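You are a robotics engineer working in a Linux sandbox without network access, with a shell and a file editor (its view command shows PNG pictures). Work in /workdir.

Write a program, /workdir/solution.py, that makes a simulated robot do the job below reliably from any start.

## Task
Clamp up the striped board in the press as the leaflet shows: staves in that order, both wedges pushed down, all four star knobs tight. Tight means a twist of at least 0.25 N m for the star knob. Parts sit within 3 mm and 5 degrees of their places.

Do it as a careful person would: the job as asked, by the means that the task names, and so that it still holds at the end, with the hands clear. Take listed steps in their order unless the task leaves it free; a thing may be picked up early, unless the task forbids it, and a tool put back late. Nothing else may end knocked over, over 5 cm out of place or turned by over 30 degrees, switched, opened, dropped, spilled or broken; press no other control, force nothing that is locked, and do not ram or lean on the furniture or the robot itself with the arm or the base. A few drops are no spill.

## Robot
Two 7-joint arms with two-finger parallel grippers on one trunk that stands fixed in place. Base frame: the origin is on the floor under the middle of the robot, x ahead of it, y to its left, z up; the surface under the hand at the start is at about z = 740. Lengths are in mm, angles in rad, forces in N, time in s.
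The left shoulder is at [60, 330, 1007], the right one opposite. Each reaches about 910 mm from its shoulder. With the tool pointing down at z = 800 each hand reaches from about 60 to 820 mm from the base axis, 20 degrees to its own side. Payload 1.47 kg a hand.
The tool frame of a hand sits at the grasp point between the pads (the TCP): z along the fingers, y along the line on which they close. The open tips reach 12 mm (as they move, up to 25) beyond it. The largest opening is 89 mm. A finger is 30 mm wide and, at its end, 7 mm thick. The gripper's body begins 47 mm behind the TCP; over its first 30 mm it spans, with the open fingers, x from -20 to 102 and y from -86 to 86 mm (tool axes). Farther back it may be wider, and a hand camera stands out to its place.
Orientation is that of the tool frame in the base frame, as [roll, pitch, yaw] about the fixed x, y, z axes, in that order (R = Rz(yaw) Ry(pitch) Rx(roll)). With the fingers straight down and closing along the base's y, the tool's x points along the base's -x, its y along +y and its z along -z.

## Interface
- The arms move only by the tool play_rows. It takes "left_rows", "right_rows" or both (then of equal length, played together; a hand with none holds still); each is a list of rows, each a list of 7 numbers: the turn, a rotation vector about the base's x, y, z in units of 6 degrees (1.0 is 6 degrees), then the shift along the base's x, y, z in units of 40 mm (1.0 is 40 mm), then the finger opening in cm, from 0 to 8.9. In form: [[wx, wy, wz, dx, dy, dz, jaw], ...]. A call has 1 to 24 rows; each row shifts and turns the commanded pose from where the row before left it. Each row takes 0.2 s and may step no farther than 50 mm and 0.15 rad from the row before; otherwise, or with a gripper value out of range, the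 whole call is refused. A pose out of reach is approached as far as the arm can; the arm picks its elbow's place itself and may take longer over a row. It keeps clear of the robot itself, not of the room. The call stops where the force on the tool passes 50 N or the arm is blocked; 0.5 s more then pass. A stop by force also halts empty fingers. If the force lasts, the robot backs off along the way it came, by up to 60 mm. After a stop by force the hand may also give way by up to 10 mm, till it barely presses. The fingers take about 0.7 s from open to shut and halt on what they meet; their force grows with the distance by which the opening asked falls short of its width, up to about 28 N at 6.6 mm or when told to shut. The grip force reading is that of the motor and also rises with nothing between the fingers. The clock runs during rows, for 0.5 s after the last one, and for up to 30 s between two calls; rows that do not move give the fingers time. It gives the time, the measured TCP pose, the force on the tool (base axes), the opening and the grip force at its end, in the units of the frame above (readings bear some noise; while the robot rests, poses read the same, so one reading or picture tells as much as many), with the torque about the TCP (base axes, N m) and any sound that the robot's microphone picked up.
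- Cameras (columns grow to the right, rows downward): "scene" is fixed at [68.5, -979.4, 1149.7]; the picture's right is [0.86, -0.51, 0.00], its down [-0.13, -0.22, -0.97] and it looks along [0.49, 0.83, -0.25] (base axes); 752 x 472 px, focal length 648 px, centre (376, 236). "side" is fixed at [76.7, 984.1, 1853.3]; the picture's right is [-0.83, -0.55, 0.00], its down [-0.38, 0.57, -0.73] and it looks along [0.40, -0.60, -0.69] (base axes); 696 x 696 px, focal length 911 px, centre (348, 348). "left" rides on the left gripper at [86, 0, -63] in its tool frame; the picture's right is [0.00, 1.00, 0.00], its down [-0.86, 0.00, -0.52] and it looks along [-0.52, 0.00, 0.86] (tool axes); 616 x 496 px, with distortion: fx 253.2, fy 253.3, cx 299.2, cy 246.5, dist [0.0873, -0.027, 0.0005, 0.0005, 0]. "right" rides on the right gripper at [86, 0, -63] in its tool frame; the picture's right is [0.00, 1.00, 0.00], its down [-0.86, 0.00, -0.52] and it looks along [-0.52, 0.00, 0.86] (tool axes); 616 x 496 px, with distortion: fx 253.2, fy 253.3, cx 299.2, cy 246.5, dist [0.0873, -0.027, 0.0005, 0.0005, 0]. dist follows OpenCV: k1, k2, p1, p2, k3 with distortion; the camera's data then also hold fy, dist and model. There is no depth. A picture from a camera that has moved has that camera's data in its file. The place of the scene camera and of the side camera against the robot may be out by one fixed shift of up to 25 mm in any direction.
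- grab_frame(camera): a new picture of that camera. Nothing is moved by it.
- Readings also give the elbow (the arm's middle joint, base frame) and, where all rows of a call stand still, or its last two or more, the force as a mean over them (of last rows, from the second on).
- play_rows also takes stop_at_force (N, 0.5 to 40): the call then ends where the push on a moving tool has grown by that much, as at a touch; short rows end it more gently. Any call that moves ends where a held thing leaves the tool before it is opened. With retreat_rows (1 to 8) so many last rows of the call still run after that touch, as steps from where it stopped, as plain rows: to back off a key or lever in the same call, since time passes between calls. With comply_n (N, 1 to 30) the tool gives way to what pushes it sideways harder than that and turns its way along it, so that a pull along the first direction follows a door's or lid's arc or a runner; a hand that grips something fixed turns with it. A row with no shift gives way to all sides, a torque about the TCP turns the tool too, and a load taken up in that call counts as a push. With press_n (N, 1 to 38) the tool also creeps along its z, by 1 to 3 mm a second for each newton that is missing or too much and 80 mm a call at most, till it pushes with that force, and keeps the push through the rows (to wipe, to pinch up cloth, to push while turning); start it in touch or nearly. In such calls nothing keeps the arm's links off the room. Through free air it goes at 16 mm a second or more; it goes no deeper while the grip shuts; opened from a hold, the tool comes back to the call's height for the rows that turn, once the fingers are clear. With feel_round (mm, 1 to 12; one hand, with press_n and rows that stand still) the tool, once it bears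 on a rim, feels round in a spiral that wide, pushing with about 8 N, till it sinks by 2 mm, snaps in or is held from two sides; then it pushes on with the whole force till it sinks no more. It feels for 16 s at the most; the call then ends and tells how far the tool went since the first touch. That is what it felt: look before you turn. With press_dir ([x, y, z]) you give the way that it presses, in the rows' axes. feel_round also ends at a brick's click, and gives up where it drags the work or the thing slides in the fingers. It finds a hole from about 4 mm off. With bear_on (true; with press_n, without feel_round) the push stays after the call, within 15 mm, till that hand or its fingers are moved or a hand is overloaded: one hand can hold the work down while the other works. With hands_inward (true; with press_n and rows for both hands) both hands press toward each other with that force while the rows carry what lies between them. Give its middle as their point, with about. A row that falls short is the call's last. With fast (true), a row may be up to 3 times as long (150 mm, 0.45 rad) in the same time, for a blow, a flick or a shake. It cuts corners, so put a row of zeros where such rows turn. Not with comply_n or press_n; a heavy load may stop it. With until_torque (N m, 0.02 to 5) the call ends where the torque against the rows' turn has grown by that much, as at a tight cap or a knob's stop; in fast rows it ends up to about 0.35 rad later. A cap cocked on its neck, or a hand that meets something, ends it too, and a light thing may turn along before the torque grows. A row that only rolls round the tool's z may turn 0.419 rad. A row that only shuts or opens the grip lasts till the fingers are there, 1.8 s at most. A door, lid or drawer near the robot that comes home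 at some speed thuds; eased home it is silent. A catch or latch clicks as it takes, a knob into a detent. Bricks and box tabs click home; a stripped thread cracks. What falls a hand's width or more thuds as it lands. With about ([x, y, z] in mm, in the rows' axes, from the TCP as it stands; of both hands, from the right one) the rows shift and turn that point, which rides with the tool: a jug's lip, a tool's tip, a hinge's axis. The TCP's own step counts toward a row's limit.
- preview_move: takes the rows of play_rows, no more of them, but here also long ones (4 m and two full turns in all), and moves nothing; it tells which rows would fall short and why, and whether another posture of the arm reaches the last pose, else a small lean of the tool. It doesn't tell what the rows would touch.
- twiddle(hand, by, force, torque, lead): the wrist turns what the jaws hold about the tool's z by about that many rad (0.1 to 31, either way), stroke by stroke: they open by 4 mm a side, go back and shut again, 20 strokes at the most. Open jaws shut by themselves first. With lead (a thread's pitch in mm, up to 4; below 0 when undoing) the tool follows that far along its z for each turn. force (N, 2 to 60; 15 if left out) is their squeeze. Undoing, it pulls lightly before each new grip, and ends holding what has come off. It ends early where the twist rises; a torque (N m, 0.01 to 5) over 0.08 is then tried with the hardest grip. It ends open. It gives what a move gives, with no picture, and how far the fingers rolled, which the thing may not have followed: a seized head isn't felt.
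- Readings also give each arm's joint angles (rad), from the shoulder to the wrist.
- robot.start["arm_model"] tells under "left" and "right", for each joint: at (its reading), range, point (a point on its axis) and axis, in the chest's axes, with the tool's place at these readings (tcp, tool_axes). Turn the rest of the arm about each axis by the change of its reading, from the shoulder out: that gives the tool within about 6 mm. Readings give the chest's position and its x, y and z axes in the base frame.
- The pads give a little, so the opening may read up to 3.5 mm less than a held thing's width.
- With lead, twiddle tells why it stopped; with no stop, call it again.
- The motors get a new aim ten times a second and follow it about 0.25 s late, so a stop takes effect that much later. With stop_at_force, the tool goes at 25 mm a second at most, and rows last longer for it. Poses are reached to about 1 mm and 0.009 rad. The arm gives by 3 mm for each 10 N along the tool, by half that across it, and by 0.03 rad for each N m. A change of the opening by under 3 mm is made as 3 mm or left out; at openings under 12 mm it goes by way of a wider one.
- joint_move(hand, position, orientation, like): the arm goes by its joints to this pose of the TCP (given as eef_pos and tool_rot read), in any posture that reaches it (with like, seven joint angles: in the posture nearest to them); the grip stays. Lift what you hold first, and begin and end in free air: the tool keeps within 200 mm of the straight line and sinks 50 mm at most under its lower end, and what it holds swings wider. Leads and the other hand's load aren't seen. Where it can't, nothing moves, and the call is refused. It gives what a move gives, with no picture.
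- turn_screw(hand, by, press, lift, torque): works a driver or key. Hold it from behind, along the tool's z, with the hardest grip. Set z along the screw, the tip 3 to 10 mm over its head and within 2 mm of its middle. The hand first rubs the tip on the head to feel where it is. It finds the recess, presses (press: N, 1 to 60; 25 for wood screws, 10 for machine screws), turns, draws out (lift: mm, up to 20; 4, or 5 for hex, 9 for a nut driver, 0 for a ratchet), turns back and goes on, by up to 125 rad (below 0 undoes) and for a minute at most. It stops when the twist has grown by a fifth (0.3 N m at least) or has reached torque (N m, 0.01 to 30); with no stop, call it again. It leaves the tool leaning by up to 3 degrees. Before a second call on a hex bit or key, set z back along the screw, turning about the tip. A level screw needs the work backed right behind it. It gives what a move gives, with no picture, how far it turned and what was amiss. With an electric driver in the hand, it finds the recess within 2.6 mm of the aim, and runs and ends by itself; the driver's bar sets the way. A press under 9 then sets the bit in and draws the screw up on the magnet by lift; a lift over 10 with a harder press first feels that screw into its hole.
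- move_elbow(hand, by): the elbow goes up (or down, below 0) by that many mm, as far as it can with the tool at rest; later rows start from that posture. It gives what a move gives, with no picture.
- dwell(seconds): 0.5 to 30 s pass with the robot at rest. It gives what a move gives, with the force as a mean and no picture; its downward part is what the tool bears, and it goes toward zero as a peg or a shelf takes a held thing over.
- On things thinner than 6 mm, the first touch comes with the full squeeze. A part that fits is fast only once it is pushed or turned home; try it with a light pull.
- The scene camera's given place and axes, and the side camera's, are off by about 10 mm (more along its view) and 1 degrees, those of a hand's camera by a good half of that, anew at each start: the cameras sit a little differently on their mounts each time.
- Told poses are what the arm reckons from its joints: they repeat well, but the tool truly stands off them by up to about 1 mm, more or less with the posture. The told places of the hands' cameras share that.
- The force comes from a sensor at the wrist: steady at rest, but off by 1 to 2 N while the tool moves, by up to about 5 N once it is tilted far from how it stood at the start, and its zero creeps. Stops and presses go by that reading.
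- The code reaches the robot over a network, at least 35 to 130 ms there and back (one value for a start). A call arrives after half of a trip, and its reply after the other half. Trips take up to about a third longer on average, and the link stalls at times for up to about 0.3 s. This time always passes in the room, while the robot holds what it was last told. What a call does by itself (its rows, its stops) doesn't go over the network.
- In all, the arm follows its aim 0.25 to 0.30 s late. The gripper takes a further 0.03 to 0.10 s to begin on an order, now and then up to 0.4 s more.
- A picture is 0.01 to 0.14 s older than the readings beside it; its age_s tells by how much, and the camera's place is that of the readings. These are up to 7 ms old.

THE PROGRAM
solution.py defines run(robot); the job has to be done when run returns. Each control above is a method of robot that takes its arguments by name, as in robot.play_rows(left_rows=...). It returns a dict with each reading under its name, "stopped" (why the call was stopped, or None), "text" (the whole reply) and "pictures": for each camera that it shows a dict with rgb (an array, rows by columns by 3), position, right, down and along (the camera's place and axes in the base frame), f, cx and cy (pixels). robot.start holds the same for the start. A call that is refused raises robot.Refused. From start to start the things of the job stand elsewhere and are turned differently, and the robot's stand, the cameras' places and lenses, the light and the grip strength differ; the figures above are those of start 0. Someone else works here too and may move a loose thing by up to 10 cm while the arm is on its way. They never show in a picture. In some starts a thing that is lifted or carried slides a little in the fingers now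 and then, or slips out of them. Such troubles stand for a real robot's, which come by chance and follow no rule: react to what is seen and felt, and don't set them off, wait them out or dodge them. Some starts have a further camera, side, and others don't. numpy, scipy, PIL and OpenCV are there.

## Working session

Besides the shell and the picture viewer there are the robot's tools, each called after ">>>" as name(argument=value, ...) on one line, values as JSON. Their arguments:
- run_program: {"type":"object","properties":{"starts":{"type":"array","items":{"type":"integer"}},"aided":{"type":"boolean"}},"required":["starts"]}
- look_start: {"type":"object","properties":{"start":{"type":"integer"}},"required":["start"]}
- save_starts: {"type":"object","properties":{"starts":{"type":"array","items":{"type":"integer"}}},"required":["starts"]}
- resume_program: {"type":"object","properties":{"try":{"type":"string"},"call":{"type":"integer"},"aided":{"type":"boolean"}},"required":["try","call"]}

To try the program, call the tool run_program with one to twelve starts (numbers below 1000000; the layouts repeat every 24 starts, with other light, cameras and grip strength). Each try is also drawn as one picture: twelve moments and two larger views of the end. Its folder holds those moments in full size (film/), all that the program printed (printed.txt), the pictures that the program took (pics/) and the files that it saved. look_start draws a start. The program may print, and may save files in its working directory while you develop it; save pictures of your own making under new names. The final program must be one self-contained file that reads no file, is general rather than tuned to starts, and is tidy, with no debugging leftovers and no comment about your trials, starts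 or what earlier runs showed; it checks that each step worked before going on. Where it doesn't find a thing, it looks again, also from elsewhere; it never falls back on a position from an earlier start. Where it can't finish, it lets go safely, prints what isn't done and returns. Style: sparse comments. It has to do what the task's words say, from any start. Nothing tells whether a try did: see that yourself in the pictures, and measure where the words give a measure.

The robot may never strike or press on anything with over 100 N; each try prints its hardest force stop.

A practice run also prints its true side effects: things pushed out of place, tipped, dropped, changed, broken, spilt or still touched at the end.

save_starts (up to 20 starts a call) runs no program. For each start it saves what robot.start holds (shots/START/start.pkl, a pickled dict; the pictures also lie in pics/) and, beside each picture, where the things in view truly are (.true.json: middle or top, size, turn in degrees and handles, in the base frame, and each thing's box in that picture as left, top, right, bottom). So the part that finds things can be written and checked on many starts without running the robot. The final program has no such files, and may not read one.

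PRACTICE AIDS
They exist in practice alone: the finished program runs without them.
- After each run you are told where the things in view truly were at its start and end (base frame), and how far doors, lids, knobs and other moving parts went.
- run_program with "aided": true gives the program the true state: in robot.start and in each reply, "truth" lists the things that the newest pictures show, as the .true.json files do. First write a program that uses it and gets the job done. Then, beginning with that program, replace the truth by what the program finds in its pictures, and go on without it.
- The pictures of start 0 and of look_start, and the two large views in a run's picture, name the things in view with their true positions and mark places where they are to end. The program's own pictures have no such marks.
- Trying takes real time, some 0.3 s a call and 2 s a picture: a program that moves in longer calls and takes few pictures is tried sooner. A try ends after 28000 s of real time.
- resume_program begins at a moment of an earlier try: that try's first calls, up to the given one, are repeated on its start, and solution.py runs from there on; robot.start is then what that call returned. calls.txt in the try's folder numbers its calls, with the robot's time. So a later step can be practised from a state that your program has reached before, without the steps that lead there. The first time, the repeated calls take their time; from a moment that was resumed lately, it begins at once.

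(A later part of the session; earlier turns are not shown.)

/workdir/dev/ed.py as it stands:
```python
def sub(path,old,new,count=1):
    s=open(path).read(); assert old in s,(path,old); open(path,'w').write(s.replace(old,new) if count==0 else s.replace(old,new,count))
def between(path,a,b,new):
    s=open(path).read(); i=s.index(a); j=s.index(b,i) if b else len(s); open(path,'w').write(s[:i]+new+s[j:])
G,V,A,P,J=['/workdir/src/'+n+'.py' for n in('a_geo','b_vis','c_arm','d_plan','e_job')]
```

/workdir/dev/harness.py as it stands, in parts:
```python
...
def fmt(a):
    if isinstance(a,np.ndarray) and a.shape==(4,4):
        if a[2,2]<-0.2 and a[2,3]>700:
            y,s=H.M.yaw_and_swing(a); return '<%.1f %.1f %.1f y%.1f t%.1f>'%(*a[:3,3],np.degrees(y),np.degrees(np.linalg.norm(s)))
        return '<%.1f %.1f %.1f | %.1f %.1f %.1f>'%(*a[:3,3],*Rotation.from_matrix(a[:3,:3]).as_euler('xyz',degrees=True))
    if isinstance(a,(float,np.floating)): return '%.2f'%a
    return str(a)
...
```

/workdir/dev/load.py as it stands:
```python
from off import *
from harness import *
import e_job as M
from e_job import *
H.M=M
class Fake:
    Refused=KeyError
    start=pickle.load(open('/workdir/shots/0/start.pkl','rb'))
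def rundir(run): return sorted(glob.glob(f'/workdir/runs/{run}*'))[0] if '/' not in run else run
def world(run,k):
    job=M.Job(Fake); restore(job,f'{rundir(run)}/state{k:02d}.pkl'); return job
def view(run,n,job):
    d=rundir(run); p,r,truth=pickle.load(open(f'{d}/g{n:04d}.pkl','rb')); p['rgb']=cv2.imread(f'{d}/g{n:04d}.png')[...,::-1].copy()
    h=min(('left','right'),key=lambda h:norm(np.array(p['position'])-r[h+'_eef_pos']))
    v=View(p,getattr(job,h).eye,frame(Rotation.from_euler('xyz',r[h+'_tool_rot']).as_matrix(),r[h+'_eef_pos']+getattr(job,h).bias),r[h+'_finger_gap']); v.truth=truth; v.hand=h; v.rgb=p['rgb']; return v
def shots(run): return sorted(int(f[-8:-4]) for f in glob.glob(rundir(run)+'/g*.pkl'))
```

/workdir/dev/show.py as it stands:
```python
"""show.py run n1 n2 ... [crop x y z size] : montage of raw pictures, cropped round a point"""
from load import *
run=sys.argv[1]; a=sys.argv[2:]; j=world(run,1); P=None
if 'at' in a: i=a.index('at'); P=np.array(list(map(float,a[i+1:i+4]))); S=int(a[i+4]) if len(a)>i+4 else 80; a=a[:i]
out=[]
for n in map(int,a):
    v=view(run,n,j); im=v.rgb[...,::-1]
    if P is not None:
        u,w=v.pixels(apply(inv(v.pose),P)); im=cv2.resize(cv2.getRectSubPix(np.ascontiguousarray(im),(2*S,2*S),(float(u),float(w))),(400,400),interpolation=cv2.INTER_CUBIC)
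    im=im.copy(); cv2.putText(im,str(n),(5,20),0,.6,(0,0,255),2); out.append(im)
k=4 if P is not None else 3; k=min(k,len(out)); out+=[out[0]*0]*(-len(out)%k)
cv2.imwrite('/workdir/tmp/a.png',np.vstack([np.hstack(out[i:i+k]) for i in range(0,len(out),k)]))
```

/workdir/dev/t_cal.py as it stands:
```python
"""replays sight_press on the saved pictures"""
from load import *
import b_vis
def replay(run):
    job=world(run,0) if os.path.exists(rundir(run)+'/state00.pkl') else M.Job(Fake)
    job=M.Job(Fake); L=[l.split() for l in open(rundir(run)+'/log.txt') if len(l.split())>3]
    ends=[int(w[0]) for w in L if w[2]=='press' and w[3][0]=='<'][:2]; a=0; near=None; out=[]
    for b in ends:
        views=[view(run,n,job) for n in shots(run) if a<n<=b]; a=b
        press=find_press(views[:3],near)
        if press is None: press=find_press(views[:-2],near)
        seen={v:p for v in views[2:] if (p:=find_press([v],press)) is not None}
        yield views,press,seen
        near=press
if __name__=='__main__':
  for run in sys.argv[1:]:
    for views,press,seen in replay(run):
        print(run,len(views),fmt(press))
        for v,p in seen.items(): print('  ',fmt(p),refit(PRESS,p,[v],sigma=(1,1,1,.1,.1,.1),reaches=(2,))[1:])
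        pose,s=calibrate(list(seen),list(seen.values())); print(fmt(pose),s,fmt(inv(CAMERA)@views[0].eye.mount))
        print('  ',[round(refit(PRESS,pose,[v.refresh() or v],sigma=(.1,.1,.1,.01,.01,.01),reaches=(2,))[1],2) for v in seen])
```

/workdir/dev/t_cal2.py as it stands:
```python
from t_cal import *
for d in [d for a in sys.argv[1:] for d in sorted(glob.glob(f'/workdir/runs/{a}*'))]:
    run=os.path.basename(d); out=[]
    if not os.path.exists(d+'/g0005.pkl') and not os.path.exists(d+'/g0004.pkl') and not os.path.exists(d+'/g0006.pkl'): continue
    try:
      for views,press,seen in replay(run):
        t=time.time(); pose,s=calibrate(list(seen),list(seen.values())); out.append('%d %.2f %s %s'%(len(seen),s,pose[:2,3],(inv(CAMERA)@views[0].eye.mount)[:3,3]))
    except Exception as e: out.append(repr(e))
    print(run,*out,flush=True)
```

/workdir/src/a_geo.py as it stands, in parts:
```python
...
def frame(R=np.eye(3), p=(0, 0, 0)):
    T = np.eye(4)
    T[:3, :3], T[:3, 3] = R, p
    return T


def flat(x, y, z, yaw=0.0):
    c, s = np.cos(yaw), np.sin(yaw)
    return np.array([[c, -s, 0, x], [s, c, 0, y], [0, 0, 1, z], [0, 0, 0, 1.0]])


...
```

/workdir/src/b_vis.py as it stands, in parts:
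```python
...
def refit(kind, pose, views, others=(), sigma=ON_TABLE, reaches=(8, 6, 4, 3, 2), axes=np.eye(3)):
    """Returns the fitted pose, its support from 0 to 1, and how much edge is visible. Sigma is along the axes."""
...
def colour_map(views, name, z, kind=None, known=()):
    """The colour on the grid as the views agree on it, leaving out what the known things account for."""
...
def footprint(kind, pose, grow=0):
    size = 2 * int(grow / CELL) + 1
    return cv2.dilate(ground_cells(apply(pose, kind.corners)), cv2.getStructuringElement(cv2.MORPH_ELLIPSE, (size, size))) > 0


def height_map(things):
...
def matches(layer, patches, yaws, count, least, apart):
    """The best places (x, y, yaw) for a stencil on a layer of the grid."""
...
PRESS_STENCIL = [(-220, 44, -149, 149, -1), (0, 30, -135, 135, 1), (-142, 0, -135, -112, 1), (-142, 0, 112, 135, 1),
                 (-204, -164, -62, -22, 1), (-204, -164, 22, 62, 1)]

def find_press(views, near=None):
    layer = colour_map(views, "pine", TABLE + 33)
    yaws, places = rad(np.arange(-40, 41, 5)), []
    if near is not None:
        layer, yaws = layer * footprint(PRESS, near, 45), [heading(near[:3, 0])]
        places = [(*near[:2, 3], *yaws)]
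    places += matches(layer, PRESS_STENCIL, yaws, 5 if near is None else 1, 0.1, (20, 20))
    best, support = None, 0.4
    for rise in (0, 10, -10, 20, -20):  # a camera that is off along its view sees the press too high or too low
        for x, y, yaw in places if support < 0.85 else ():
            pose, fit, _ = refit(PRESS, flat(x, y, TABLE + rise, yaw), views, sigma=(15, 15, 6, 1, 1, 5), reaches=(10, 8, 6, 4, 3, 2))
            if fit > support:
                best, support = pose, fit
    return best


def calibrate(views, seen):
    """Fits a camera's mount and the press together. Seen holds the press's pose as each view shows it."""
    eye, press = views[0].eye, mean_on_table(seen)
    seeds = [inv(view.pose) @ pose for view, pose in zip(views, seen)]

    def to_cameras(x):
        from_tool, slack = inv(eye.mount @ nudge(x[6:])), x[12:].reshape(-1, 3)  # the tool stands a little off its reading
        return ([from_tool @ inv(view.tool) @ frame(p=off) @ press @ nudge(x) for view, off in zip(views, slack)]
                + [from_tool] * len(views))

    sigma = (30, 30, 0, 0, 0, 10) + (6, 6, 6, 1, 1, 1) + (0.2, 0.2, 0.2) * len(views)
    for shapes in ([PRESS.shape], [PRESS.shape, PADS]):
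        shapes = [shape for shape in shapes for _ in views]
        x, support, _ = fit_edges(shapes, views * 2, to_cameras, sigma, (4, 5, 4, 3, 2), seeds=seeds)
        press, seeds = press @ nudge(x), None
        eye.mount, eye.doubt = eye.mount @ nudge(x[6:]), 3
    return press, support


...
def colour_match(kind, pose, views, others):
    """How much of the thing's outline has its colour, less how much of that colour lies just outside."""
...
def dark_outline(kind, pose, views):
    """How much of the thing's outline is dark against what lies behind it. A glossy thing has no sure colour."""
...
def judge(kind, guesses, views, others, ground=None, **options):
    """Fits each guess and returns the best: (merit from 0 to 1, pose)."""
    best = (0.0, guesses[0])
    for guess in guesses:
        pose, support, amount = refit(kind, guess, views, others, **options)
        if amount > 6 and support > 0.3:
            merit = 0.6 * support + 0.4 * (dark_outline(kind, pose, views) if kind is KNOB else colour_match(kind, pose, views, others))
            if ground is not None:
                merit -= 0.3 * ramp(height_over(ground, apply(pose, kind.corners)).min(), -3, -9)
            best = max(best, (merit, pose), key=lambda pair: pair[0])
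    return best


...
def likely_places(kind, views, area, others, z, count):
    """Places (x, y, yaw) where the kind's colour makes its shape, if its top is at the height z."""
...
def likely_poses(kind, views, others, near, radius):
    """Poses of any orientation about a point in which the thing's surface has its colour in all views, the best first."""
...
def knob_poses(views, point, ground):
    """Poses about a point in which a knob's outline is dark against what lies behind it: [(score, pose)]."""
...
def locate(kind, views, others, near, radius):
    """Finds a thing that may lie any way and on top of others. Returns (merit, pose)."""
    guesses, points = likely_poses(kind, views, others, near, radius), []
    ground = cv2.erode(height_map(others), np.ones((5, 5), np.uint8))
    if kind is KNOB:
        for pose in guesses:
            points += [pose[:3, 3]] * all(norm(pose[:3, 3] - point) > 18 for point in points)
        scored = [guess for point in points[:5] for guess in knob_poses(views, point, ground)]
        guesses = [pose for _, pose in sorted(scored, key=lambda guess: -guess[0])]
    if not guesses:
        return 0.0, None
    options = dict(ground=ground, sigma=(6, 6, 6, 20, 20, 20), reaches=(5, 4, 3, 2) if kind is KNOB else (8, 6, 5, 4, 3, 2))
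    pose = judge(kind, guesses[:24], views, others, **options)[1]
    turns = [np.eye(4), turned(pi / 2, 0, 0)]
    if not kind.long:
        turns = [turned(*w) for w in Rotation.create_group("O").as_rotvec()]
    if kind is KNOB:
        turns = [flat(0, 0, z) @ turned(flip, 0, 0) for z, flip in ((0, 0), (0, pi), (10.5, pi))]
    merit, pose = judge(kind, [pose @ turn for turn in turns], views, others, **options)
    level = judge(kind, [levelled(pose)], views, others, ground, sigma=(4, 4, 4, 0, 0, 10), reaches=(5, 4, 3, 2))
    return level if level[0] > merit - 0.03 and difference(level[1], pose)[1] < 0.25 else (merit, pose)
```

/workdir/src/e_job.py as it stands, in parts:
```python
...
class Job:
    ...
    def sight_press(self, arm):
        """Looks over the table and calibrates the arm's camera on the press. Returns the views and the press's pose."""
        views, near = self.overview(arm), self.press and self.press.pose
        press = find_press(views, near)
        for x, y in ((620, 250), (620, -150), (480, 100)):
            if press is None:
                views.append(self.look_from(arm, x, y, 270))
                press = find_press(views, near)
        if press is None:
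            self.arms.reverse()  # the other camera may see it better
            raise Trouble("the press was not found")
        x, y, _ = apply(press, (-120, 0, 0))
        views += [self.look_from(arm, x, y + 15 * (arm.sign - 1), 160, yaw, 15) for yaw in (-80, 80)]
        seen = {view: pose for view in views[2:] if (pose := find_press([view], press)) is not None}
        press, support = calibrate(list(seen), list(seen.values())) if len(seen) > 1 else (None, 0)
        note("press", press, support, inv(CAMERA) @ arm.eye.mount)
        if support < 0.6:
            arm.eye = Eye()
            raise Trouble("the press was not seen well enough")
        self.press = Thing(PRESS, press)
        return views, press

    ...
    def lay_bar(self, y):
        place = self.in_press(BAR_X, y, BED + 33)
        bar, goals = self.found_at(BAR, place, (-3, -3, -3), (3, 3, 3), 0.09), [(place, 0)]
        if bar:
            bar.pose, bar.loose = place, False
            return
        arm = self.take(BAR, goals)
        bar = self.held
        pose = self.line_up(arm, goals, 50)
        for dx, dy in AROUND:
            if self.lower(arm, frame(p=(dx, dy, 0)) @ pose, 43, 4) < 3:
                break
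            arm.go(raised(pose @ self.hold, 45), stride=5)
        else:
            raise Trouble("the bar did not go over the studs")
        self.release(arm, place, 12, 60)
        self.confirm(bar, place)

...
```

```bash
cd /workdir/dev; timeout 400 python t_cal.py 023_start183 022_start146 019_start135 019_start134 019_start129
```

```text
023_start183 5 <733.9 101.7 733.2 | 0.0 -0.6 0.0>
   <733.8 101.7 733.4 | 0.1 -0.6 0.0> (0.9372866502251631, 372.7196240546183)
   <732.2 99.3 732.9 | -0.4 -0.4 -0.2> (0.8844685537007824, 463.65216119993363)
   <729.3 100.9 732.8 | 0.6 -0.2 -0.1> (0.8940877665969278, 466.7097799062368)
<730.5 100.2 740.0 | 0.0 0.0 -0.0> 0.9145909037617799 <0.8 0.8 -7.1 | -0.5 0.1 -0.1>
   [0.94, 0.9, 0.89]
023_start183 5 <732.7 104.4 750.9 | -0.1 -0.2 -0.3>
   <732.7 104.6 749.9 | 0.2 -0.0 -0.3> (0.9654250974870612, 256.8490711114401)
   <734.2 101.0 741.2 | 1.2 0.4 -0.6> (0.5642848689397402, 461.6983162354295)
   <734.6 101.7 748.6 | 0.2 0.2 -0.1> (0.5400246939380199, 490.3544464389547)
<735.9 94.7 740.0 | 0.0 0.0 -2.1> 0.6716879790729137 <2.8 -0.3 9.8 | 0.0 -0.4 1.9>
   [0.85, 0.8, 0.55]
022_start146 5 <735.2 55.5 756.7 | 0.1 0.0 0.0>
   <735.4 55.4 756.4 | -0.1 0.0 -0.1> (0.9524042844315863, 348.0696548587707)
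   <743.8 38.2 745.1 | -0.6 -0.2 -0.1> (0.5114234274323959, 498.92468577186867)
   <735.1 65.2 741.5 | 0.3 0.6 0.4> (0.4240948376195981, 492.0319563801196)
<733.4 53.6 740.0 | 0.0 0.0 1.9> 0.5071586541228168 <1.2 10.9 12.7 | 0.7 1.0 -1.6>
   [0.7, 0.5, 0.45]
022_start146 5 <731.5 60.3 737.6 | 0.7 -0.6 0.3>
   <731.5 60.3 737.7 | 0.5 -0.5 0.3> (0.9171455012237878, 258.720301510709)
   <737.9 51.8 736.4 | -0.5 -0.7 0.3> (0.874884810194426, 453.3848533668776)
   <722.6 51.9 734.6 | 0.8 0.3 0.2> (0.8694678086307156, 479.7603918895163)
<730.3 49.8 740.0 | 0.0 0.0 -0.1> 0.9007453216584594 <5.7 -1.4 -4.5 | -0.6 0.5 0.4>
   [0.91, 0.89, 0.89]
019_start135 5 <724.5 97.6 747.2 | -0.1 0.4 0.4>
   <724.4 97.8 747.8 | -0.3 -0.1 0.4> (0.9583095793509816, 383.90427455570955)
   <735.0 105.8 748.5 | 0.2 0.2 0.3> (0.5629692868334352, 492.4470638357991)
   <725.2 96.8 748.7 | -0.2 0.0 0.6> (0.6242735167683597, 494.71020743868723)
<729.4 96.0 740.0 | 0.0 0.0 -2.1> 0.7874448341200018 <1.3 -6.7 7.4 | 0.0 -0.7 2.5>
   [0.96, 0.91, 0.61]
019_start135 5 <730.3 94.4 735.4 | 0.3 0.5 -0.5>
   <730.3 94.3 736.1 | 0.1 0.3 -0.5> (0.8873414615612464, 259.38437597505236)
   <726.0 98.5 739.0 | 0.5 -0.1 -0.4> (0.840434007247389, 432.44427057540213)
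   <733.9 98.4 737.9 | -0.4 0.1 -0.4> (0.8337117329541573, 472.9330054972056)
<729.8 100.1 740.0 | 0.0 0.0 0.0> 0.8301499194005375 <-5.2 3.0 -1.4 | 0.6 0.2 -0.3>
   [0.9, 0.85, 0.84]
019_start134 5 <785.1 104.9 741.6 | 0.1 -0.5 -0.1>
   <785.2 104.8 741.8 | 0.4 -0.5 -0.1> (0.964487961128802, 400.0864790301516)
   <783.7 96.2 739.7 | -0.2 -0.1 -0.3> (0.9182889693734559, 490.14785133846874)
   <777.1 107.0 739.7 | 0.6 0.1 -0.2> (0.9082962293204095, 469.8104602605025)
<779.5 103.2 740.0 | 0.0 0.0 0.9> 0.920149088275934 <1.5 3.7 1.2 | -0.4 0.4 -1.0>
   [0.96, 0.93, 0.89]
019_start134 5 <778.6 107.6 742.5 | 0.6 0.1 0.5>
   <778.3 106.8 744.4 | 0.1 0.1 0.4> (0.8893469833187869, 240.99287166394237)
   <783.8 103.6 745.3 | -0.0 -0.1 0.3> (0.9162283389533553, 433.7878857124938)
   <776.2 100.1 745.1 | 0.2 -0.3 0.3> (0.8746226409323159, 482.8209564124554)
<780.8 100.1 740.0 | 0.0 0.0 -0.1> 0.8599205958888652 <4.6 -3.5 4.2 | -0.1 -0.1 0.4>
   [0.89, 0.88, 0.89]
019_start129 5 <729.6 51.3 745.5 | 0.2 0.0 -0.4>
   <729.7 51.2 744.9 | -0.2 0.0 -0.4> (0.9518195349430457, 336.81171821259886)
   <732.0 47.1 744.3 | 0.2 0.3 -0.4> (0.8721164566875462, 496.6723228104289)
   <728.4 54.0 745.1 | -0.2 -0.3 -0.3> (0.887667507958168, 488.23834687963955)
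<729.5 52.0 740.0 | 0.0 0.0 0.6> 0.903918438033625 <2.0 3.0 5.8 | 0.3 -0.0 -1.0>
   [0.94, 0.89, 0.92]
019_start129 6 <730.4 49.3 732.1 | 0.5 -0.3 -0.0>
   <730.4 49.5 732.7 | 0.0 -0.4 0.0> (0.9525176409115154, 259.0755999213759)
   <731.9 48.9 732.1 | 0.1 -0.2 0.2> (0.9185817924801735, 319.4237578680457)
   <728.8 51.3 732.3 | -0.1 -0.1 0.1> (0.9066733158967283, 436.98921838100875)
   <731.7 48.5 732.4 | 0.2 -0.3 0.1> (0.9216611859171744, 474.992930057354)
<730.6 50.0 740.0 | 0.0 0.0 -0.0> 0.9180767662807553 <-1.8 0.2 -8.3 | -0.2 0.1 0.1>
   [0.95, 0.92, 0.9, 0.9]
```

```bash
cd /workdir/dev; cat > e20.py <<'EOF'
from ed import *
between(V,"def find_press(","def calibrate(",'''def fit_press(guesses, views):
    """The best fit of the press, or None. The guesses are tried until one fits well."""
    best, support = None, 0.4
    for guess in guesses:
        pose, fit, _ = refit(PRESS, guess, views, sigma=(15, 15, 6, 1, 1, 5), reaches=(10, 8, 6, 4, 3, 2))
        if fit > support:
            best, support = pose, fit
        if support > 0.82:
            break
    return best


def close_by(pose):
    """An uncalibrated camera sees the press some way off, and its many parallel edges mislead a fit from afar."""
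    return [frame(p=shift) @ pose for shift in sorted(product((0, -7, 7, -14, 14), (0, -7, 7, -14, 14), (0, -9, 9)), key=norm)]


def find_press(views, near=None):
    layer, yaws = colour_map(views, "pine", TABLE + 33), rad(np.arange(-40, 41, 5))
    guesses = [flat(x, y, TABLE, yaw) for x, y, yaw in matches(layer, PRESS_STENCIL, yaws, 5, 0.1, (20, 20))]
    pose = fit_press(guesses if near is None else [near] + guesses, views)
    return pose if pose is None else fit_press(close_by(pose)[:27], views)


''')
sub(J,"(pose := find_press([view], press))","(pose := fit_press(close_by(press), [view]))")
sub('t_cal.py',"(p:=find_press([v],press))","(p:=fit_press(close_by(press),[v]))")
EOF
python e20.py; time timeout 400 python t_cal.py 023_start183 022_start146 019_start135
```

```text
023_start183 5 <733.9 101.7 733.3 | -0.0 -0.7 0.0>
   <733.8 101.7 733.6 | 0.1 -0.8 0.0> (0.9354163779822703, 372.75384666877284)
   <732.2 99.3 733.0 | -0.4 -0.4 -0.2> (0.879616702440041, 463.59348498140406)
   <729.2 100.9 733.0 | 0.5 -0.3 -0.1> (0.897716859569445, 464.69591298458954)
<730.5 100.2 740.0 | 0.0 0.0 -0.0> 0.9145251828843445 <0.8 0.8 -7.1 | -0.5 0.1 -0.1>
   [0.94, 0.91, 0.89]
023_start183 5 <732.7 104.3 751.1 | -0.1 -0.3 -0.3>
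   <732.8 104.5 750.5 | 0.1 -0.2 -0.3> (0.9656416686001388, 254.1212345547372)
   <736.9 97.2 750.0 | -0.4 -0.3 -0.2> (0.9226196850743315, 477.27739503357293)
   <725.1 101.4 749.5 | 0.3 -0.1 -0.2> (0.9082077005249212, 468.934627866991)
<730.9 97.9 740.0 | 0.0 0.0 -0.3> 0.9162656841288065 <5.7 -1.8 9.9 | -0.3 0.1 0.2>
   [0.96, 0.92, 0.91]
022_start146 5 <735.2 55.5 756.8 | -0.0 -0.0 -0.0>
   <735.4 55.4 756.5 | -0.1 -0.0 -0.1> (0.9522227477925983, 348.26114714328946)
   <738.0 41.6 754.5 | 0.3 -0.0 -0.1> (0.8780351260089891, 501.4424460266089)
   <726.6 60.1 754.8 | -0.3 -0.2 -0.1> (0.89012000903677, 474.14702950843366)
<730.7 50.0 740.0 | 0.0 0.0 -0.0> 0.9081695017670033 <5.7 6.5 16.7 | 0.3 -0.0 -0.1>
   [0.94, 0.9, 0.86]
022_start146 5 <731.6 60.3 737.9 | 0.7 -0.7 0.3>
   <731.6 60.3 738.0 | 0.7 -0.7 0.3> (0.9114424631840478, 258.15480471237487)
   <737.8 51.9 736.6 | -0.5 -0.8 0.3> (0.8802450720324448, 454.38977208933034)
   <722.6 51.9 734.6 | 0.8 0.3 0.2> (0.8664338911508523, 480.7150799098522)
<730.3 49.8 740.0 | 0.0 0.0 -0.1> 0.9008102908670717 <5.7 -1.4 -4.5 | -0.6 0.5 0.4>
   [0.91, 0.89, 0.89]
019_start135 5 <724.5 97.6 747.1 | -0.1 0.4 0.4>
   <724.4 97.8 747.7 | -0.3 -0.0 0.4> (0.9562828336083876, 383.7577805656754)
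   <726.7 106.0 748.9 | 0.1 0.1 0.4> (0.9034097521676878, 489.103394733507)
   <733.9 96.4 750.0 | -0.2 -0.3 0.4> (0.9380250652110812, 502.6750765230297)
<731.4 101.5 740.0 | 0.0 0.0 0.2> 0.908908913325331 <-3.0 -6.5 7.3 | 0.1 -0.2 0.2>
   [0.95, 0.9, 0.87]
019_start135 5 <730.3 94.3 735.5 | 0.2 0.4 -0.5>
   <730.2 94.3 735.4 | 0.3 0.6 -0.5> (0.8891774858381137, 259.5808505289261)
   <726.1 98.5 738.8 | 0.5 -0.0 -0.4> (0.8447568613065822, 432.84383254142904)
   <733.9 98.4 737.9 | -0.4 0.1 -0.4> (0.8330073488564109, 472.9530295479035)
<729.8 100.1 740.0 | 0.0 0.0 0.0> 0.8295052557652705 <-5.2 3.1 -1.4 | 0.6 0.2 -0.3>
   [0.89, 0.85, 0.84]
real	0m8.174s
user	0m8.203s
sys	0m0.230s
```

```bash
cd /workdir/dev; time (timeout 570 python t_cal2.py 023 019 015 014 > ../tmp/c1.txt &  timeout 570 python t_cal2.py 022 017 013 012 011 010 > ../tmp/c2.txt; wait); cat ../tmp/c1.txt ../tmp/c2.txt | sed 's/  */ /g; s/\[ /[/g; s/ \]/]/g' | awk '{printf "%s %s %s %s %s %s %s %s %s\n",$1,$2,$3,$4,$5,$9,$10,$11,$12}' | sed 's/_start/:/' | paste - - | head -50
```

```text
023:169 3 0.89 [730. 49.8] 3 0.89 [729.6 49.7]	023:171 3 0.92 [729.2 149.8] 3 0.91 [730.7 150.]
023:173 3 0.90 [730.4 149.9] 3 0.92 [730.1 150.]	023:174 3 0.91 [729.9 50.] 3 0.91 [730.5 50.3]
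023:175 3 0.92 [730.5 50.6] 3 0.90 [730.4 50.1]	023:178 3 0.90 [730.6 0.] 3 0.93 [731.2 -0.6]
023:181 3 0.91 [730. 49.8] 3 0.90 [730.4 50.]	023:182 3 0.92 [780. 99.9] 3 0.90 [781.5 99.3]
023:183 3 0.91 [730.5 100.2] 3 0.92 [730.9 97.9]	023:185 3 0.88 [730.7 48.3] 3 0.90 [729.7 50.2]
023:187 3 0.88 [730.5 150.6] 3 0.89 [730.9 148.9]	023:191 3 0.92 [730.1 99.2] 3 0.91 [730.6 99.]
019:121 3 0.89 [730.2 50.6] 3 0.90 [730.8 49.6]	019:123 3 0.91 [729.9 149.8] 4 0.89 [730.6 149.8]
019:129 3 0.90 [729.5 52.] 4 0.92 [730.6 50.]	019:130 3 0.92 [729.9 -0.1] 3 0.89 [729.5 1.1]
019:132 3 0.91 [730.8 0.2] 3 0.91 [730.1 -0.1]	019:133 3 0.95 [730.2 50.7] 3 0.91 [730.1 49.5]
019:134 3 0.92 [779.5 103.2] 3 0.86 [780.8 100.1]	019:135 3 0.91 [731.4 101.5] 3 0.83 [729.8 100.1]
019:136 3 0.93 [730.3 49.5] 9 0.69 [730.2 49.5]	019:137 3 0.92 [730.4 49.8] 3 0.90 [729.9 49.]
019:138 3 0.85 [729.7 101.1] 3 0.90 [730.3 100.]	019:140 3 0.93 [730.1 99.7] 3 0.89 [731.7 99.]
022:146 3 0.91 [730.7 50.] 3 0.90 [730.3 49.8]	022:150 3 0.89 [730.1 49.7] 3 0.89 [730.6 50.3]
022:151 3 0.93 [731.2 51.2] 3 0.87 [730.6 49.9]	022:152 3 0.92 [730.6 99.8] 3 0.90 [730.8 100.]
022:157 3 0.94 [730.4 51.3] 3 0.90 [730.8 50.]	022:159 3 0.91 [730. 100.5] 3 0.88 [731. 100.3]
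022:161 3 0.90 [730.8 49.8] 3 0.87 [730.8 49.9]	022:163 3 0.92 [730.2 150.1] 3 0.89 [730.8 149.8]
022:165 3 0.90 [729.4 101.1] 3 0.94 [730.4 100.3]	022:166 3 0.92 [730.2 151.] 3 0.92 [731.2 149.4]
022:167 3 0.87 [729.8 101.4] 3 0.88 [730.8 99.9]	017:58 3 0.92 [731.8 0.2] 3 0.89 [730.8 -1.]
017:60 3 0.93 [730.5 0.4] 3 0.86 [731. 0.4]	011:16 8 0.37 [731.3 48.5]    
011:2 8 0.38 [733.7 47.9]    	011:21 8 0.68 [730.4 100.8]    
011:5 7 0.59 [730. 151.4]    	010:16 8 0.37 [731.5 49.]    
010:5 7 0.59 [729.8 151.3]    	
real	1m2.042s
user	2m1.690s
sys	0m1.072s
```

```bash
cd /workdir; python - <<'EOF'
import sys; sys.path.insert(0,'dev')
from ed import *
sub(J,"if support < 0.6:","if support < 0.7:")
sub(J,"pose, 43, 4) < 3:","pose, 43, 4) < 7:")
EOF
awk '/FORCED DROP/{n++} n>=1' runs/023_start173/log.txt | grep -e FORCED -e TROUBLE -e STEP -e located -e dropped -e found -e ' view ' -e 'plan' | sed 's/  */ /g' | cut -c1-130 | tail -70 | head -56
```

```text
 605 940.1 view v0605.jpg
 605 940.1 plan right knob False 7.79 <489.0 205.5 751.2 y11.1 t0.0> <479.0 196.7 765.5 y41.1 t70.0> 58.00 <430.0 120.0 759.2 | 10
 610 959.9 view v0610.jpg
 620 972.3 view v0620.jpg
 627 982.8 dropped knob <430.0 120.0 759.2 | 90.0 60.5 -15.0>
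 637 995.5 located knob 0.83 <435.7 119.1 759.0 | 91.6 74.4 -13.3>
 637 995.5 view v0637.jpg
 637 995.5 plan left knob False 8.37 <435.7 119.1 759.0 | 91.6 74.4 -13.3> <431.4 102.9 781.3 y-104.9 t20.0> 58.00 <520.0 -60.0 75
 642 1012.6 view v0642.jpg
 652 1026.4 view v0652.jpg
 660 1036.4 plan left knob True -0.58 <520.0 -60.0 751.0 | 0.0 0.0 19.5> <520.0 -60.0 768.2 y-0.5 t0.0> 58.00 <549.2 244.8 828.0 |
 666 1050.5 view v0666.jpg
 678 1067.3 view v0678.jpg
 686 1076.1 view v0686.jpg
 686 1076.1 STEP 21 put on a back knob
 686 1076.1 plan left knob True 0.08 <399.5 31.2 751.0 | 0.0 0.0 142.2> <399.5 31.2 768.2 y-117.8 t0.0> 58.00 <745.2 244.9 828.0 |
 690 1085.5 view v0690.jpg
 696 1094.0 FORCED DROP 16
 698 1100.2 TROUBLE the knob slipped out
 698 1100.2 STEP 21 put on a back knob
 698 1100.2 dropped knob <606.4 160.4 841.5 | 0.0 -0.1 -87.2>
 709 1113.2 located knob 0.46 <590.3 151.8 796.6 y-152.2 t33.4>
 709 1113.2 view v0709.jpg
 741 1197.5 located knob 0.36 <581.2 140.5 795.3 | -84.0 54.7 -89.2>
 741 1197.5 view v0741.jpg
 752 1220.3 located knob 0.25 <767.0 -289.3 759.8 y112.7 t77.5>
 752 1220.3 view v0752.jpg
 763 1246.2 located knob 0.36 <581.3 140.3 793.4 | -81.6 60.6 -87.1>
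 763 1246.2 view v0763.jpg
 763 1246.2 TROUBLE no knob was found
 763 1246.2 STEP 21 put on a back knob
 794 1321.3 located knob 0.00 <581.1 23.8 817.6 y-90.6 t70.0>
 794 1321.3 view v0794.jpg
 804 1345.3 located knob 0.39 <589.1 138.8 805.9 y-4.0 t74.2>
 804 1345.3 view v0804.jpg
 813 1359.5 located knob 0.43 <587.8 138.2 790.7 | 2.1 22.3 -150.2>
 813 1359.5 view v0813.jpg
 813 1359.5 TROUBLE no knob was found
 813 1359.5 STEP 21 put on a back knob
 842 1432.5 located knob 0.33 <775.0 -291.2 762.4 | 21.4 74.3 103.2>
 842 1432.5 view v0842.jpg
 852 1456.7 located knob 0.41 <587.2 137.4 791.1 | 4.3 18.6 -151.8>
 852 1456.7 view v0852.jpg
 862 1472.5 located knob 0.43 <587.0 145.6 792.9 y149.9 t52.6>
 862 1472.5 view v0862.jpg
 862 1472.5 TROUBLE no knob was found
 862 1472.5 STEP 21 put on a back knob
 892 1545.9 located knob 0.23 <812.2 -296.2 759.7 y112.7 t76.7>
 892 1545.9 view v0892.jpg
 904 1571.3 located knob 0.43 <585.6 153.2 803.0 | 11.0 54.0 50.8>
 904 1571.3 view v0904.jpg
 914 1587.0 located knob 0.43 <590.2 145.8 800.8 y128.1 t66.1>
 914 1587.0 view v0914.jpg
 914 1587.0 TROUBLE no knob was found
 914 1587.0 STEP 21 put on a back knob
 944 1667.2 located knob 0.44 <587.4 137.3 790.9 | 2.9 19.3 -151.6>
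```

```bash
cd /workdir/dev; ls ../runs/023_start173/g07[0-4]*.png; timeout 100 python show.py 023_start173 702 705 709 741 807 810 813 852 at 587 148 791 50; python - <<'EOF'
from load import *
j=world('023_start173',21)
for n in (709,813):
    v=view('023_start173',n,j); print([t for t in v.truth if 'knob' in t['name'] and abs(t['centre'][0]-587)<20])
EOF
```

```text
../runs/023_start173/g0702.png
../runs/023_start173/g0706.png
../runs/023_start173/g0709.png
../runs/023_start173/g0712.png
../runs/023_start173/g0716.png
../runs/023_start173/g0719.png
../runs/023_start173/g0724.png
../runs/023_start173/g0728.png
../runs/023_start173/g0731.png
../runs/023_start173/g0735.png
../runs/023_start173/g0738.png
../runs/023_start173/g0741.png
../runs/023_start173/g0745.png
../runs/023_start173/g0748.png
[{'name': 'star knob', 'centre': [587.0, 148.0, 791.0], 'size': [38.0, 38.0, 22.0], 'yaw': 134.0, 'tilt': 0, 'foot_top_z': [780.0, 802.0]}]
[{'name': 'star knob', 'centre': [587.0, 148.0, 791.0], 'size': [38.0, 38.0, 22.0], 'yaw': 134.0, 'tilt': 0, 'foot_top_z': [780.0, 802.0]}]Traceback (most recent call last):
  File "/workdir/dev/show.py", line 7, in <module>
    v=view(run,n,j); im=v.rgb[...,::-1]
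  File "/workdir/dev/load.py", line 13, in view
    d=rundir(run); p,r,truth=pickle.load(open(f'{d}/g{n:04d}.pkl','rb')); p['rgb']=cv2.imread(f'{d}/g{n:04d}.png')[...,::-1].copy()
                                         ~~~~^^^^^^^^^^^^^^^^^^^^^^^^^^
FileNotFoundError: [Errno 2] No such file or directory: '/workdir/runs/023_start173/g0705.pkl'
```

```bash
cd /workdir/dev; ls ../runs/023_start173/g08[01]*.png; timeout 100 python show.py 023_start173 702 706 709 735 738 741 810 813 at 587 148 791 50
```

```text
../runs/023_start173/g0801.png
../runs/023_start173/g0804.png
../runs/023_start173/g0807.png
../runs/023_start173/g0810.png
../runs/023_start173/g0813.png
../runs/023_start173/g0816.png
```

View /workdir/tmp/a.png

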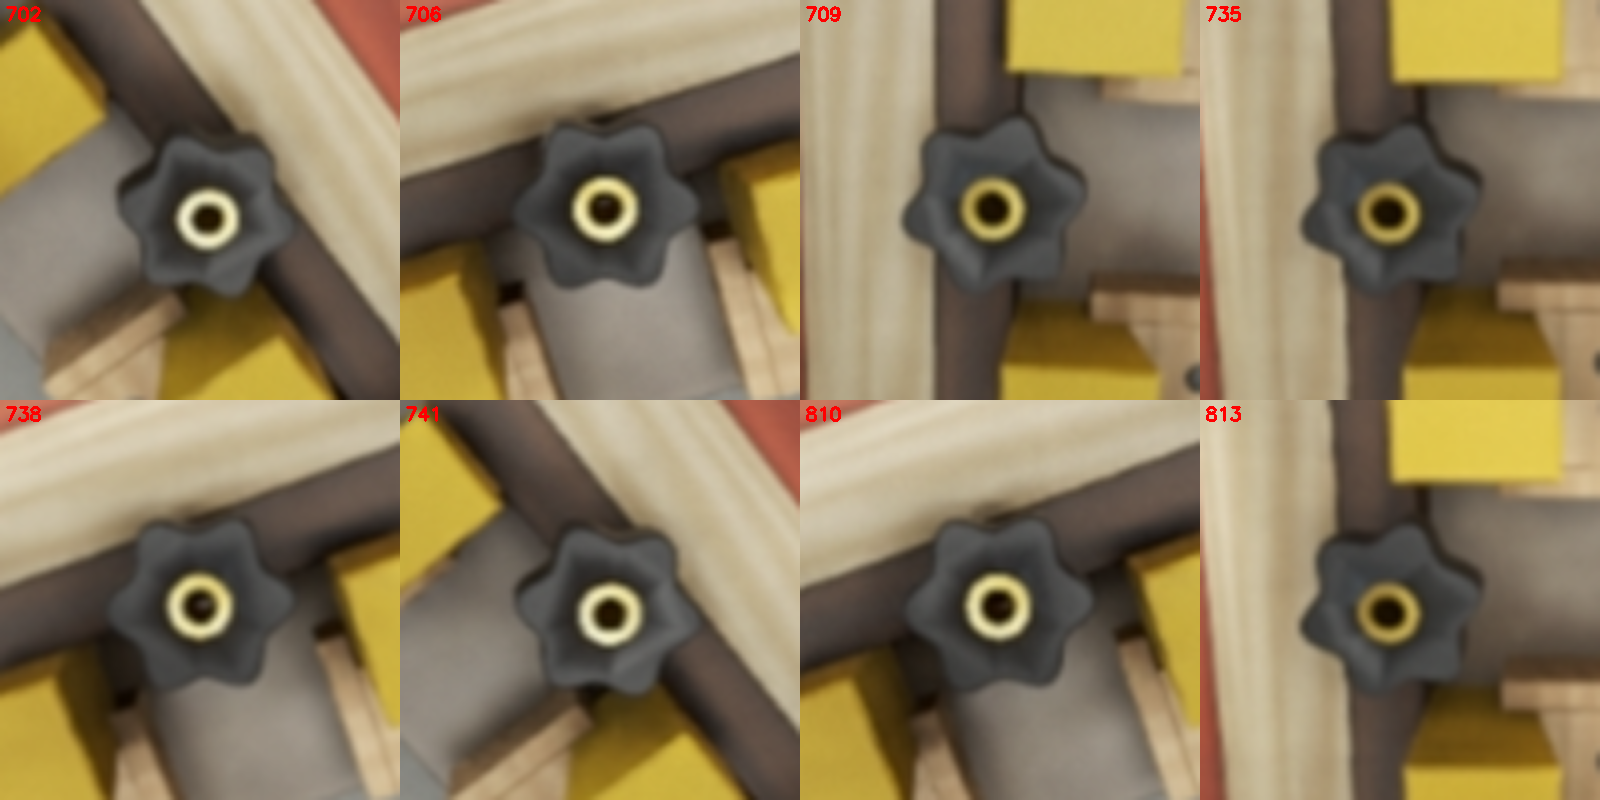

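```bash
cd /workdir/dev; cat t_loc.py; cat > t_k173.py <<'EOF'
from load import *
run='023_start173'; j=world(run,21); j.things=[t for t in j.things if not (t.kind is KNOB and t.loose)]
for ns in ((702,706,709),(735,738,741),(807,810,813)):
    views=[view(run,n,j) for n in ns]; others=j.things
    ground = cv2.erode(height_map(others), np.ones((5, 5), np.uint8))
    m,p=judge(KNOB,[flat(587,148,791,rad(a)) for a in (0,15,30,45)],views,others,ground=ground,sigma=(6,6,6,20,20,20),reaches=(5,4,3,2)); print(m,fmt(p),dark_outline(KNOB,p,views))
    guesses=likely_poses(KNOB,views,others,np.array((606,160,841)),200); points=[]
    for pose in guesses: points += [pose[:3, 3]] * all(norm(pose[:3, 3] - point) > 18 for point in points)
    print(np.array(points[:6]).tolist().__repr__()[:0],[np.round(p).astype(int).tolist() for p in points[:8]])
    scored = sorted([g for point in points[:5] for g in knob_poses(views, point, ground)],key=lambda g:-g[0])
    print([(i,round(s,2),fmt(q)) for i,(s,q) in enumerate(scored) if i<2 or (q[2,2]>.97 and norm(q[:3,3]-p[:3,3])<15)][:6])
    area=np.zeros(GRID_X.shape,bool)
    for t in others:
        if t.kind.name in STAVES: area|=footprint(t.kind,t.pose,10)
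    print(likely_places(KNOB,views,area,others,TABLE+40+21,1))
EOF
timeout 300 python t_k173.py
```

```text
"""t_loc.py kind runs... : locate against the truth on saved drops; montage in tmp/a.png"""
from load import *
K={k.name:k for k in STOCK}
def cases(run,name):
    k=0; near=None
    for l in open(rundir(run)+'/log.txt'):
        w=l.split()
        if len(w)>3 and w[2]=='STEP': k=int(w[3])
        if len(w)>3 and w[2]=='dropped': near=np.array([float(w[4][1:]),float(w[5]),float(w[6])])
        if len(w)>3 and w[2]=='located' and w[3] in name and near is not None: yield k,int(w[0]),K[w[3]],near; near=None
ims=[]; seen=set() #.note=lambda t,*a: print('     ','%.2f'%a[0],a[1][:3,3],'tilt %.0f'%np.degrees(np.arccos(a[1][2,2])),end=' -> ') if t=='outlines' and a else 0
for run in [os.path.basename(d) for a in sys.argv[2:] for d in sorted(glob.glob(f'/workdir/runs/{a}*'))]:
  for k,n0,kind,near in cases(run,sys.argv[1]):
    job=world(run,k); V=[view(run,n,job) for n in [n for n in shots(run) if n<=n0][-3:]]
    truth={tuple(t['centre']):t for v in V for t in v.truth if kind.name in t['name']}
    others=[t for t in job.things if t.kind is not kind or not t.loose or not showing(V,t.at) or any(norm(t.at-c)<4 for c in truth)]
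    free=[c for c in truth if not any(t.kind is kind and norm((t.at-c)[:2])<5 for t in others)]
    if not free: print(run,n0,'not in view'); continue
    c=min(free,key=lambda c:norm(near-c))
    if (run,c) in seen: continue
    seen.add((run,c)); t0=time.time(); m,p=locate(kind,V,others,near,200)
    print(len(ims),run[4:],n0,'%.2f'%m,'none' if p is None else 'err %.1f tilt %.0f'%(norm(p[:3,3]-c),np.degrees(np.arccos(p[2,2].clip(-1,1)))),'| true',np.array(c),truth[c].get('tilt'),'%.1fs'%(time.time()-t0),flush=True)
    v=(showing(V,np.array(c)) or V)[0]; im=draw(v,[Thing(kind,p)] if p is not None else [],3); u,w=(v.pixels(apply(inv(v.pose),np.array(c)))*3).clip(0,1480)
    im=cv2.getRectSubPix(im,(220,220),(float(u),float(w))); cv2.putText(im,str(len(ims)),(3,15),0,.5,(0,0,255),2); ims.append(im)
ims+=[ims[0]*0]*(-len(ims)%7); cv2.imwrite('../tmp/a.png',np.vstack([np.hstack(ims[i:i+7]) for i in range(0,len(ims),7)]))
0.6111992597579956 <587.1 147.5 790.8 | -0.0 1.4 14.6> 0.17881241
 [[586, 148, 790]]
[(0, np.float64(0.43), '<589.4 137.0 796.4 | 33.9 44.0 -150.7>'), (1, np.float64(0.42), '<586.4 132.5 787.4 y-156.0 t13.3>'), (26, np.float64(0.39), '<587.9 138.5 790.4 | 0.0 0.0 30.0>'), (67, np.float64(0.36), '<587.9 140.0 790.4 | 0.0 13.3 -85.0>'), (118, np.float64(0.35), '<587.9 138.5 794.9 | 0.0 9.4 137.5>'), (163, np.float64(0.34), '<586.4 137.0 794.9 | 6.7 11.5 -54.3>')]
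[(np.float64(587.5), np.float64(147.5), np.float64(0.0)), (np.float64(590.0), np.float64(215.0), np.float64(0.0)), (np.float64(587.5), np.float64(147.5), np.float64(0.0)), (np.float64(585.0), np.float64(215.0), np.float64(0.0)), (np.float64(587.5), np.float64(172.5), np.float64(0.0)), (np.float64(587.5), np.float64(147.5), np.float64(0.0)), (np.float64(587.5), np.float64(85.0), np.float64(0.0))]
0.6128097772598267 <587.3 147.7 791.2 | 1.2 0.7 13.7> 0.17296578
 [[588, 150, 794]]
[(0, np.float64(0.42), '<589.7 137.8 798.9 | 33.9 44.0 -150.7>'), (1, np.float64(0.42), '<591.2 139.3 801.9 y-34.0 t65.0>'), (42, np.float64(0.36), '<586.7 137.8 791.4 | 0.0 0.0 30.0>'), (64, np.float64(0.35), '<583.7 134.8 795.9 | 4.7 8.1 167.8>'), (71, np.float64(0.35), '<586.7 140.8 789.9 | 0.0 13.3 -85.0>'), (116, np.float64(0.34), '<588.2 139.3 795.9 | 0.0 9.4 137.5>')]
[(np.float64(587.5), np.float64(147.5), np.float64(0.0)), (np.float64(587.5), np.float64(147.5), np.float64(0.0)), (np.float64(595.0), np.float64(87.5), np.float64(0.0)), (np.float64(585.0), np.float64(170.0), np.float64(0.0)), (np.float64(587.5), np.float64(147.5), np.float64(0.0)), (np.float64(587.5), np.float64(215.0), np.float64(0.0))]
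0.6116253733634949 <587.1 147.8 791.0 | 1.0 0.7 13.8> 0.16012613
 [[588, 150, 796]]
[(0, np.float64(0.42), '<589.5 138.3 798.9 | 33.9 44.0 -150.7>'), (1, np.float64(0.41), '<591.0 139.8 801.9 y-34.0 t65.0>'), (19, np.float64(0.38), '<588.0 139.8 789.9 | 0.0 0.0 30.0>'), (84, np.float64(0.35), '<588.0 139.8 789.9 | 0.0 9.4 137.5>'), (96, np.float64(0.34), '<586.5 139.8 792.9 | 0.0 13.3 -85.0>'), (187, np.float64(0.32), '<583.5 135.3 791.4 | 4.7 8.1 167.8>')]
[(np.float64(587.5), np.float64(147.5), np.float64(0.0)), (np.float64(587.5), np.float64(215.0), np.float64(0.0)), (np.float64(587.5), np.float64(147.5), np.float64(0.0)), (np.float64(585.0), np.float64(170.0), np.float64(0.0)), (np.float64(592.5), np.float64(87.5), np.float64(0.0)), (np.float64(587.5), np.float64(147.5), np.float64(0.0))]
```

```bash
cd /workdir/dev; timeout 280 python t_loc.py knob 023 022 019 > ../tmp/loc_a.txt & python - <<'EOF'
import time; time.sleep(8)
from ed import *
sub(V,'''        guesses = [pose for _, pose in sorted(scored, key=lambda guess: -guess[0])]
''','''        guesses = [pose for _, pose in sorted(scored, key=lambda guess: -guess[0])]
        guesses[18:18] = [flat(*point, spin) for point in points[:2] for spin in (0, pi / 9, 2 * pi / 9)]
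''')
sub(V,'''            merit = 0.6 * support + 0.4 * (dark_outline(kind, pose, views) if kind is KNOB else colour_match(kind, pose, views, others))
''','''            # On a dark ground a knob has no dark outline, and only its edges tell.
            looks = max(dark_outline(kind, pose, views), support - 0.55) if kind is KNOB else colour_match(kind, pose, views, others)
            merit = 0.6 * support + 0.4 * looks
''')
EOF
timeout 280 python t_loc.py knob 023 022 019 > ../tmp/loc_b.txt; wait; paste <(cut -c1-48 ../tmp/loc_a.txt) <(cut -d' ' -f4- ../tmp/loc_b.txt) | sed 's/  */ /g' | head -50
```

```text
0 start169 628 0.84 err 1.0 tilt 50 | true [ 396	0.84 err 1.0 tilt 50 | true [ 396. -131. 754.] 48 8.7s
1 start173 403 0.78 err 0.8 tilt 180 | true [489	0.78 err 0.8 tilt 180 | true [489. 34. 751.] 180 8.5s
2 start173 434 0.82 err 0.6 tilt 91 | true [426.	0.82 err 0.6 tilt 91 | true [426. 61. 758.] 90 4.4s
3 start173 502 0.83 err 1.0 tilt 90 | true [793.	0.83 err 1.0 tilt 90 | true [793. 17. 758.] 90 4.6s
4 start173 535 0.81 err 0.7 tilt 90 | true [431.	0.81 err 0.7 tilt 90 | true [431. 31. 758.] 90 4.5s
5 start173 605 0.76 err 0.6 tilt 180 | true [489	0.76 err 0.6 tilt 180 | true [489. 206. 751.] 180 4.7s
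6 start173 637 0.83 err 1.2 tilt 90 | true [435.	0.83 err 1.2 tilt 90 | true [435. 119. 758.] 90 4.7s
7 start173 709 0.44 err 9.4 tilt 24 | true [587.	0.67 err 0.6 tilt 0 | true [587. 148. 791.] 0 5.0s
8 start182 424 0.18 err 239.9 tilt 64 | true [ 7	0.18 err 239.9 tilt 64 | true [ 776. -184. 758.] 90 6.7s
9 start182 466 0.83 err 70.6 tilt 90 | true [ 79	0.83 err 70.6 tilt 90 | true [ 790. -116. 751.] 180 4.6s
10 start182 499 0.79 err 1.5 tilt 91 | true [461	0.79 err 1.5 tilt 91 | true [461. 63. 758.] 90 6.5s
11 start182 559 0.78 err 0.9 tilt 90 | true [485	0.78 err 0.9 tilt 90 | true [485. 37. 758.] 90 3.8s
12 start182 587 0.80 err 1.7 tilt 180 | true [46	0.80 err 1.7 tilt 180 | true [465. 3. 751.] 180 5.9s
13 start182 610 0.83 err 2.3 tilt 48 | true [414	0.83 err 2.3 tilt 48 | true [414. 87. 754.] 45 4.7s
14 start182 705 0.82 err 1.3 tilt 180 | true [ 7	0.82 err 1.3 tilt 180 | true [ 794. -109. 751.] 180 4.0s
15 start182 728 0.00 err 236.0 tilt 39 | true [4	0.00 err 236.0 tilt 39 | true [417. -7. 751.] 180 12.0s
16 start182 797 0.74 err 1.1 tilt 180 | true [79	0.74 err 1.1 tilt 180 | true [795. 195. 813.] 180 9.8s
17 start182 827 0.81 err 1.1 tilt 90 | true [464	0.81 err 1.1 tilt 90 | true [464. 59. 758.] 90 4.0s
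18 start185 431 0.84 err 0.9 tilt 0 | true [ 639	0.84 err 0.9 tilt 0 | true [ 639. -155. 751.] 0 4.9s
19 start185 475 0.56 err 1.4 tilt 92 | true [ 77	0.56 err 1.4 tilt 92 | true [ 775. -220. 758.] 90 5.0s
20 start185 520 0.85 err 0.7 tilt 0 | true [ 555	0.85 err 0.7 tilt 0 | true [ 555. -178. 751.] 0 4.0s
21 start185 598 0.81 err 0.4 tilt 0 | true [ 615	0.81 err 0.4 tilt 0 | true [ 615. -154. 751.] 0 5.0s
22 start191 405 0.84 err 0.9 tilt 46 | true [ 73	0.84 err 0.9 tilt 46 | true [ 737. -183. 754.] 48 4.4s
23 start191 472 0.84 err 1.5 tilt 180 | true [ 8	0.84 err 1.5 tilt 180 | true [ 807. -149. 751.] 180 4.4s
24 start191 502 0.79 err 1.0 tilt 91 | true [428	0.79 err 1.0 tilt 91 | true [428. -34. 758.] 90 4.7s
25 start191 573 0.76 err 0.7 tilt 0 | true [480.	0.76 err 0.7 tilt 0 | true [480. 118. 751.] 0 4.1s
26 start191 625 0.76 err 1.3 tilt 0 | true [720.	0.76 err 1.3 tilt 0 | true [720. 191. 813.] 0 5.2s
27 start149 539 0.76 err 1.6 tilt 0 | true [428.	0.76 err 1.6 tilt 0 | true [428. 61. 751.] 0 4.9s
28 start121 462 0.75 err 1.5 tilt 0 | true [549.	0.76 err 1.5 tilt 0 | true [549. -45. 820.] 0 9.0s
29 start130 462 0.84 err 0.9 tilt 43 | true [ 58	0.84 err 0.9 tilt 43 | true [ 585. -231. 754.] 45 4.6s
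30 start130 534 0.74 err 165.5 tilt 44 | true [ 	0.74 err 165.5 tilt 44 | true [ 630. -389. 771.] 0 5.1s
31 start133 458 0.80 err 0.1 tilt 91 | true [ 66	0.80 err 0.1 tilt 91 | true [ 665. -212. 758.] 90 4.8s
32 start133 487 0.81 err 0.5 tilt 91 | true [433	0.81 err 0.5 tilt 91 | true [433. 33. 758.] 90 4.9s
33 start133 621 0.84 err 1.2 tilt 0 | true [ 418	0.84 err 1.2 tilt 0 | true [ 418. -243. 751.] 0 6.7s
34 start134 482 0.87 err 89.5 tilt 0 | true [ 71	0.87 err 89.5 tilt 0 | true [ 713. -274. 776.] 162 6.8s
35 start134 501 0.83 err 1.6 tilt 160 | true [ 7	0.83 err 1.6 tilt 160 | true [ 717. -275. 777.] 160 8.4s
36 start134 531 0.77 err 1.1 tilt 91 | true [462	0.77 err 1.1 tilt 91 | true [462. 58. 758.] 90 4.1s
37 start134 616 0.81 err 1.5 tilt 180 | true [ 6	0.81 err 1.5 tilt 180 | true [ 637. -151. 751.] 180 4.3s
38 start134 645 0.76 err 1.1 tilt 90 | true [455	0.76 err 1.1 tilt 90 | true [455. -1. 758.] 90 4.6s
39 start134 698 0.83 err 96.0 tilt 90 | true [46	0.83 err 96.0 tilt 90 | true [466. 94. 751.] 0 6.2s
40 start136 505 0.52 err 3.5 tilt 53 | true [ 67	0.70 err 0.4 tilt 180 | true [ 679. -241. 751.] 180 4.8s
41 start136 575 0.76 err 1.1 tilt 180 | true [ 4	0.76 err 1.1 tilt 180 | true [ 476. -211. 751.] 180 6.3s
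42 start136 603 0.82 err 1.1 tilt 90 | true [433	0.82 err 1.2 tilt 90 | true [433. 30. 758.] 90 6.0s
43 start140 421 0.85 err 0.4 tilt 45 | true [ 65	0.85 err 0.4 tilt 45 | true [ 654. -159. 754.] 45 4.6s
44 start140 448 0.81 err 1.9 tilt 90 | true [428	0.81 err 1.9 tilt 90 | true [428. 69. 758.] 90 3.8s
45 start140 520 0.81 err 1.1 tilt 180 | true [ 7	0.81 err 1.1 tilt 180 | true [ 723. -139. 751.] 180 4.5s
46 start140 550 0.81 err 0.7 tilt 91 | true [432	0.81 err 0.7 tilt 91 | true [432. -31. 758.] 90 4.4s
47 start140 631 0.21 err 312.4 tilt 78 | true [2	0.21 err 312.4 tilt 78 | true [261. 278. 758.] 90 3.7s
```

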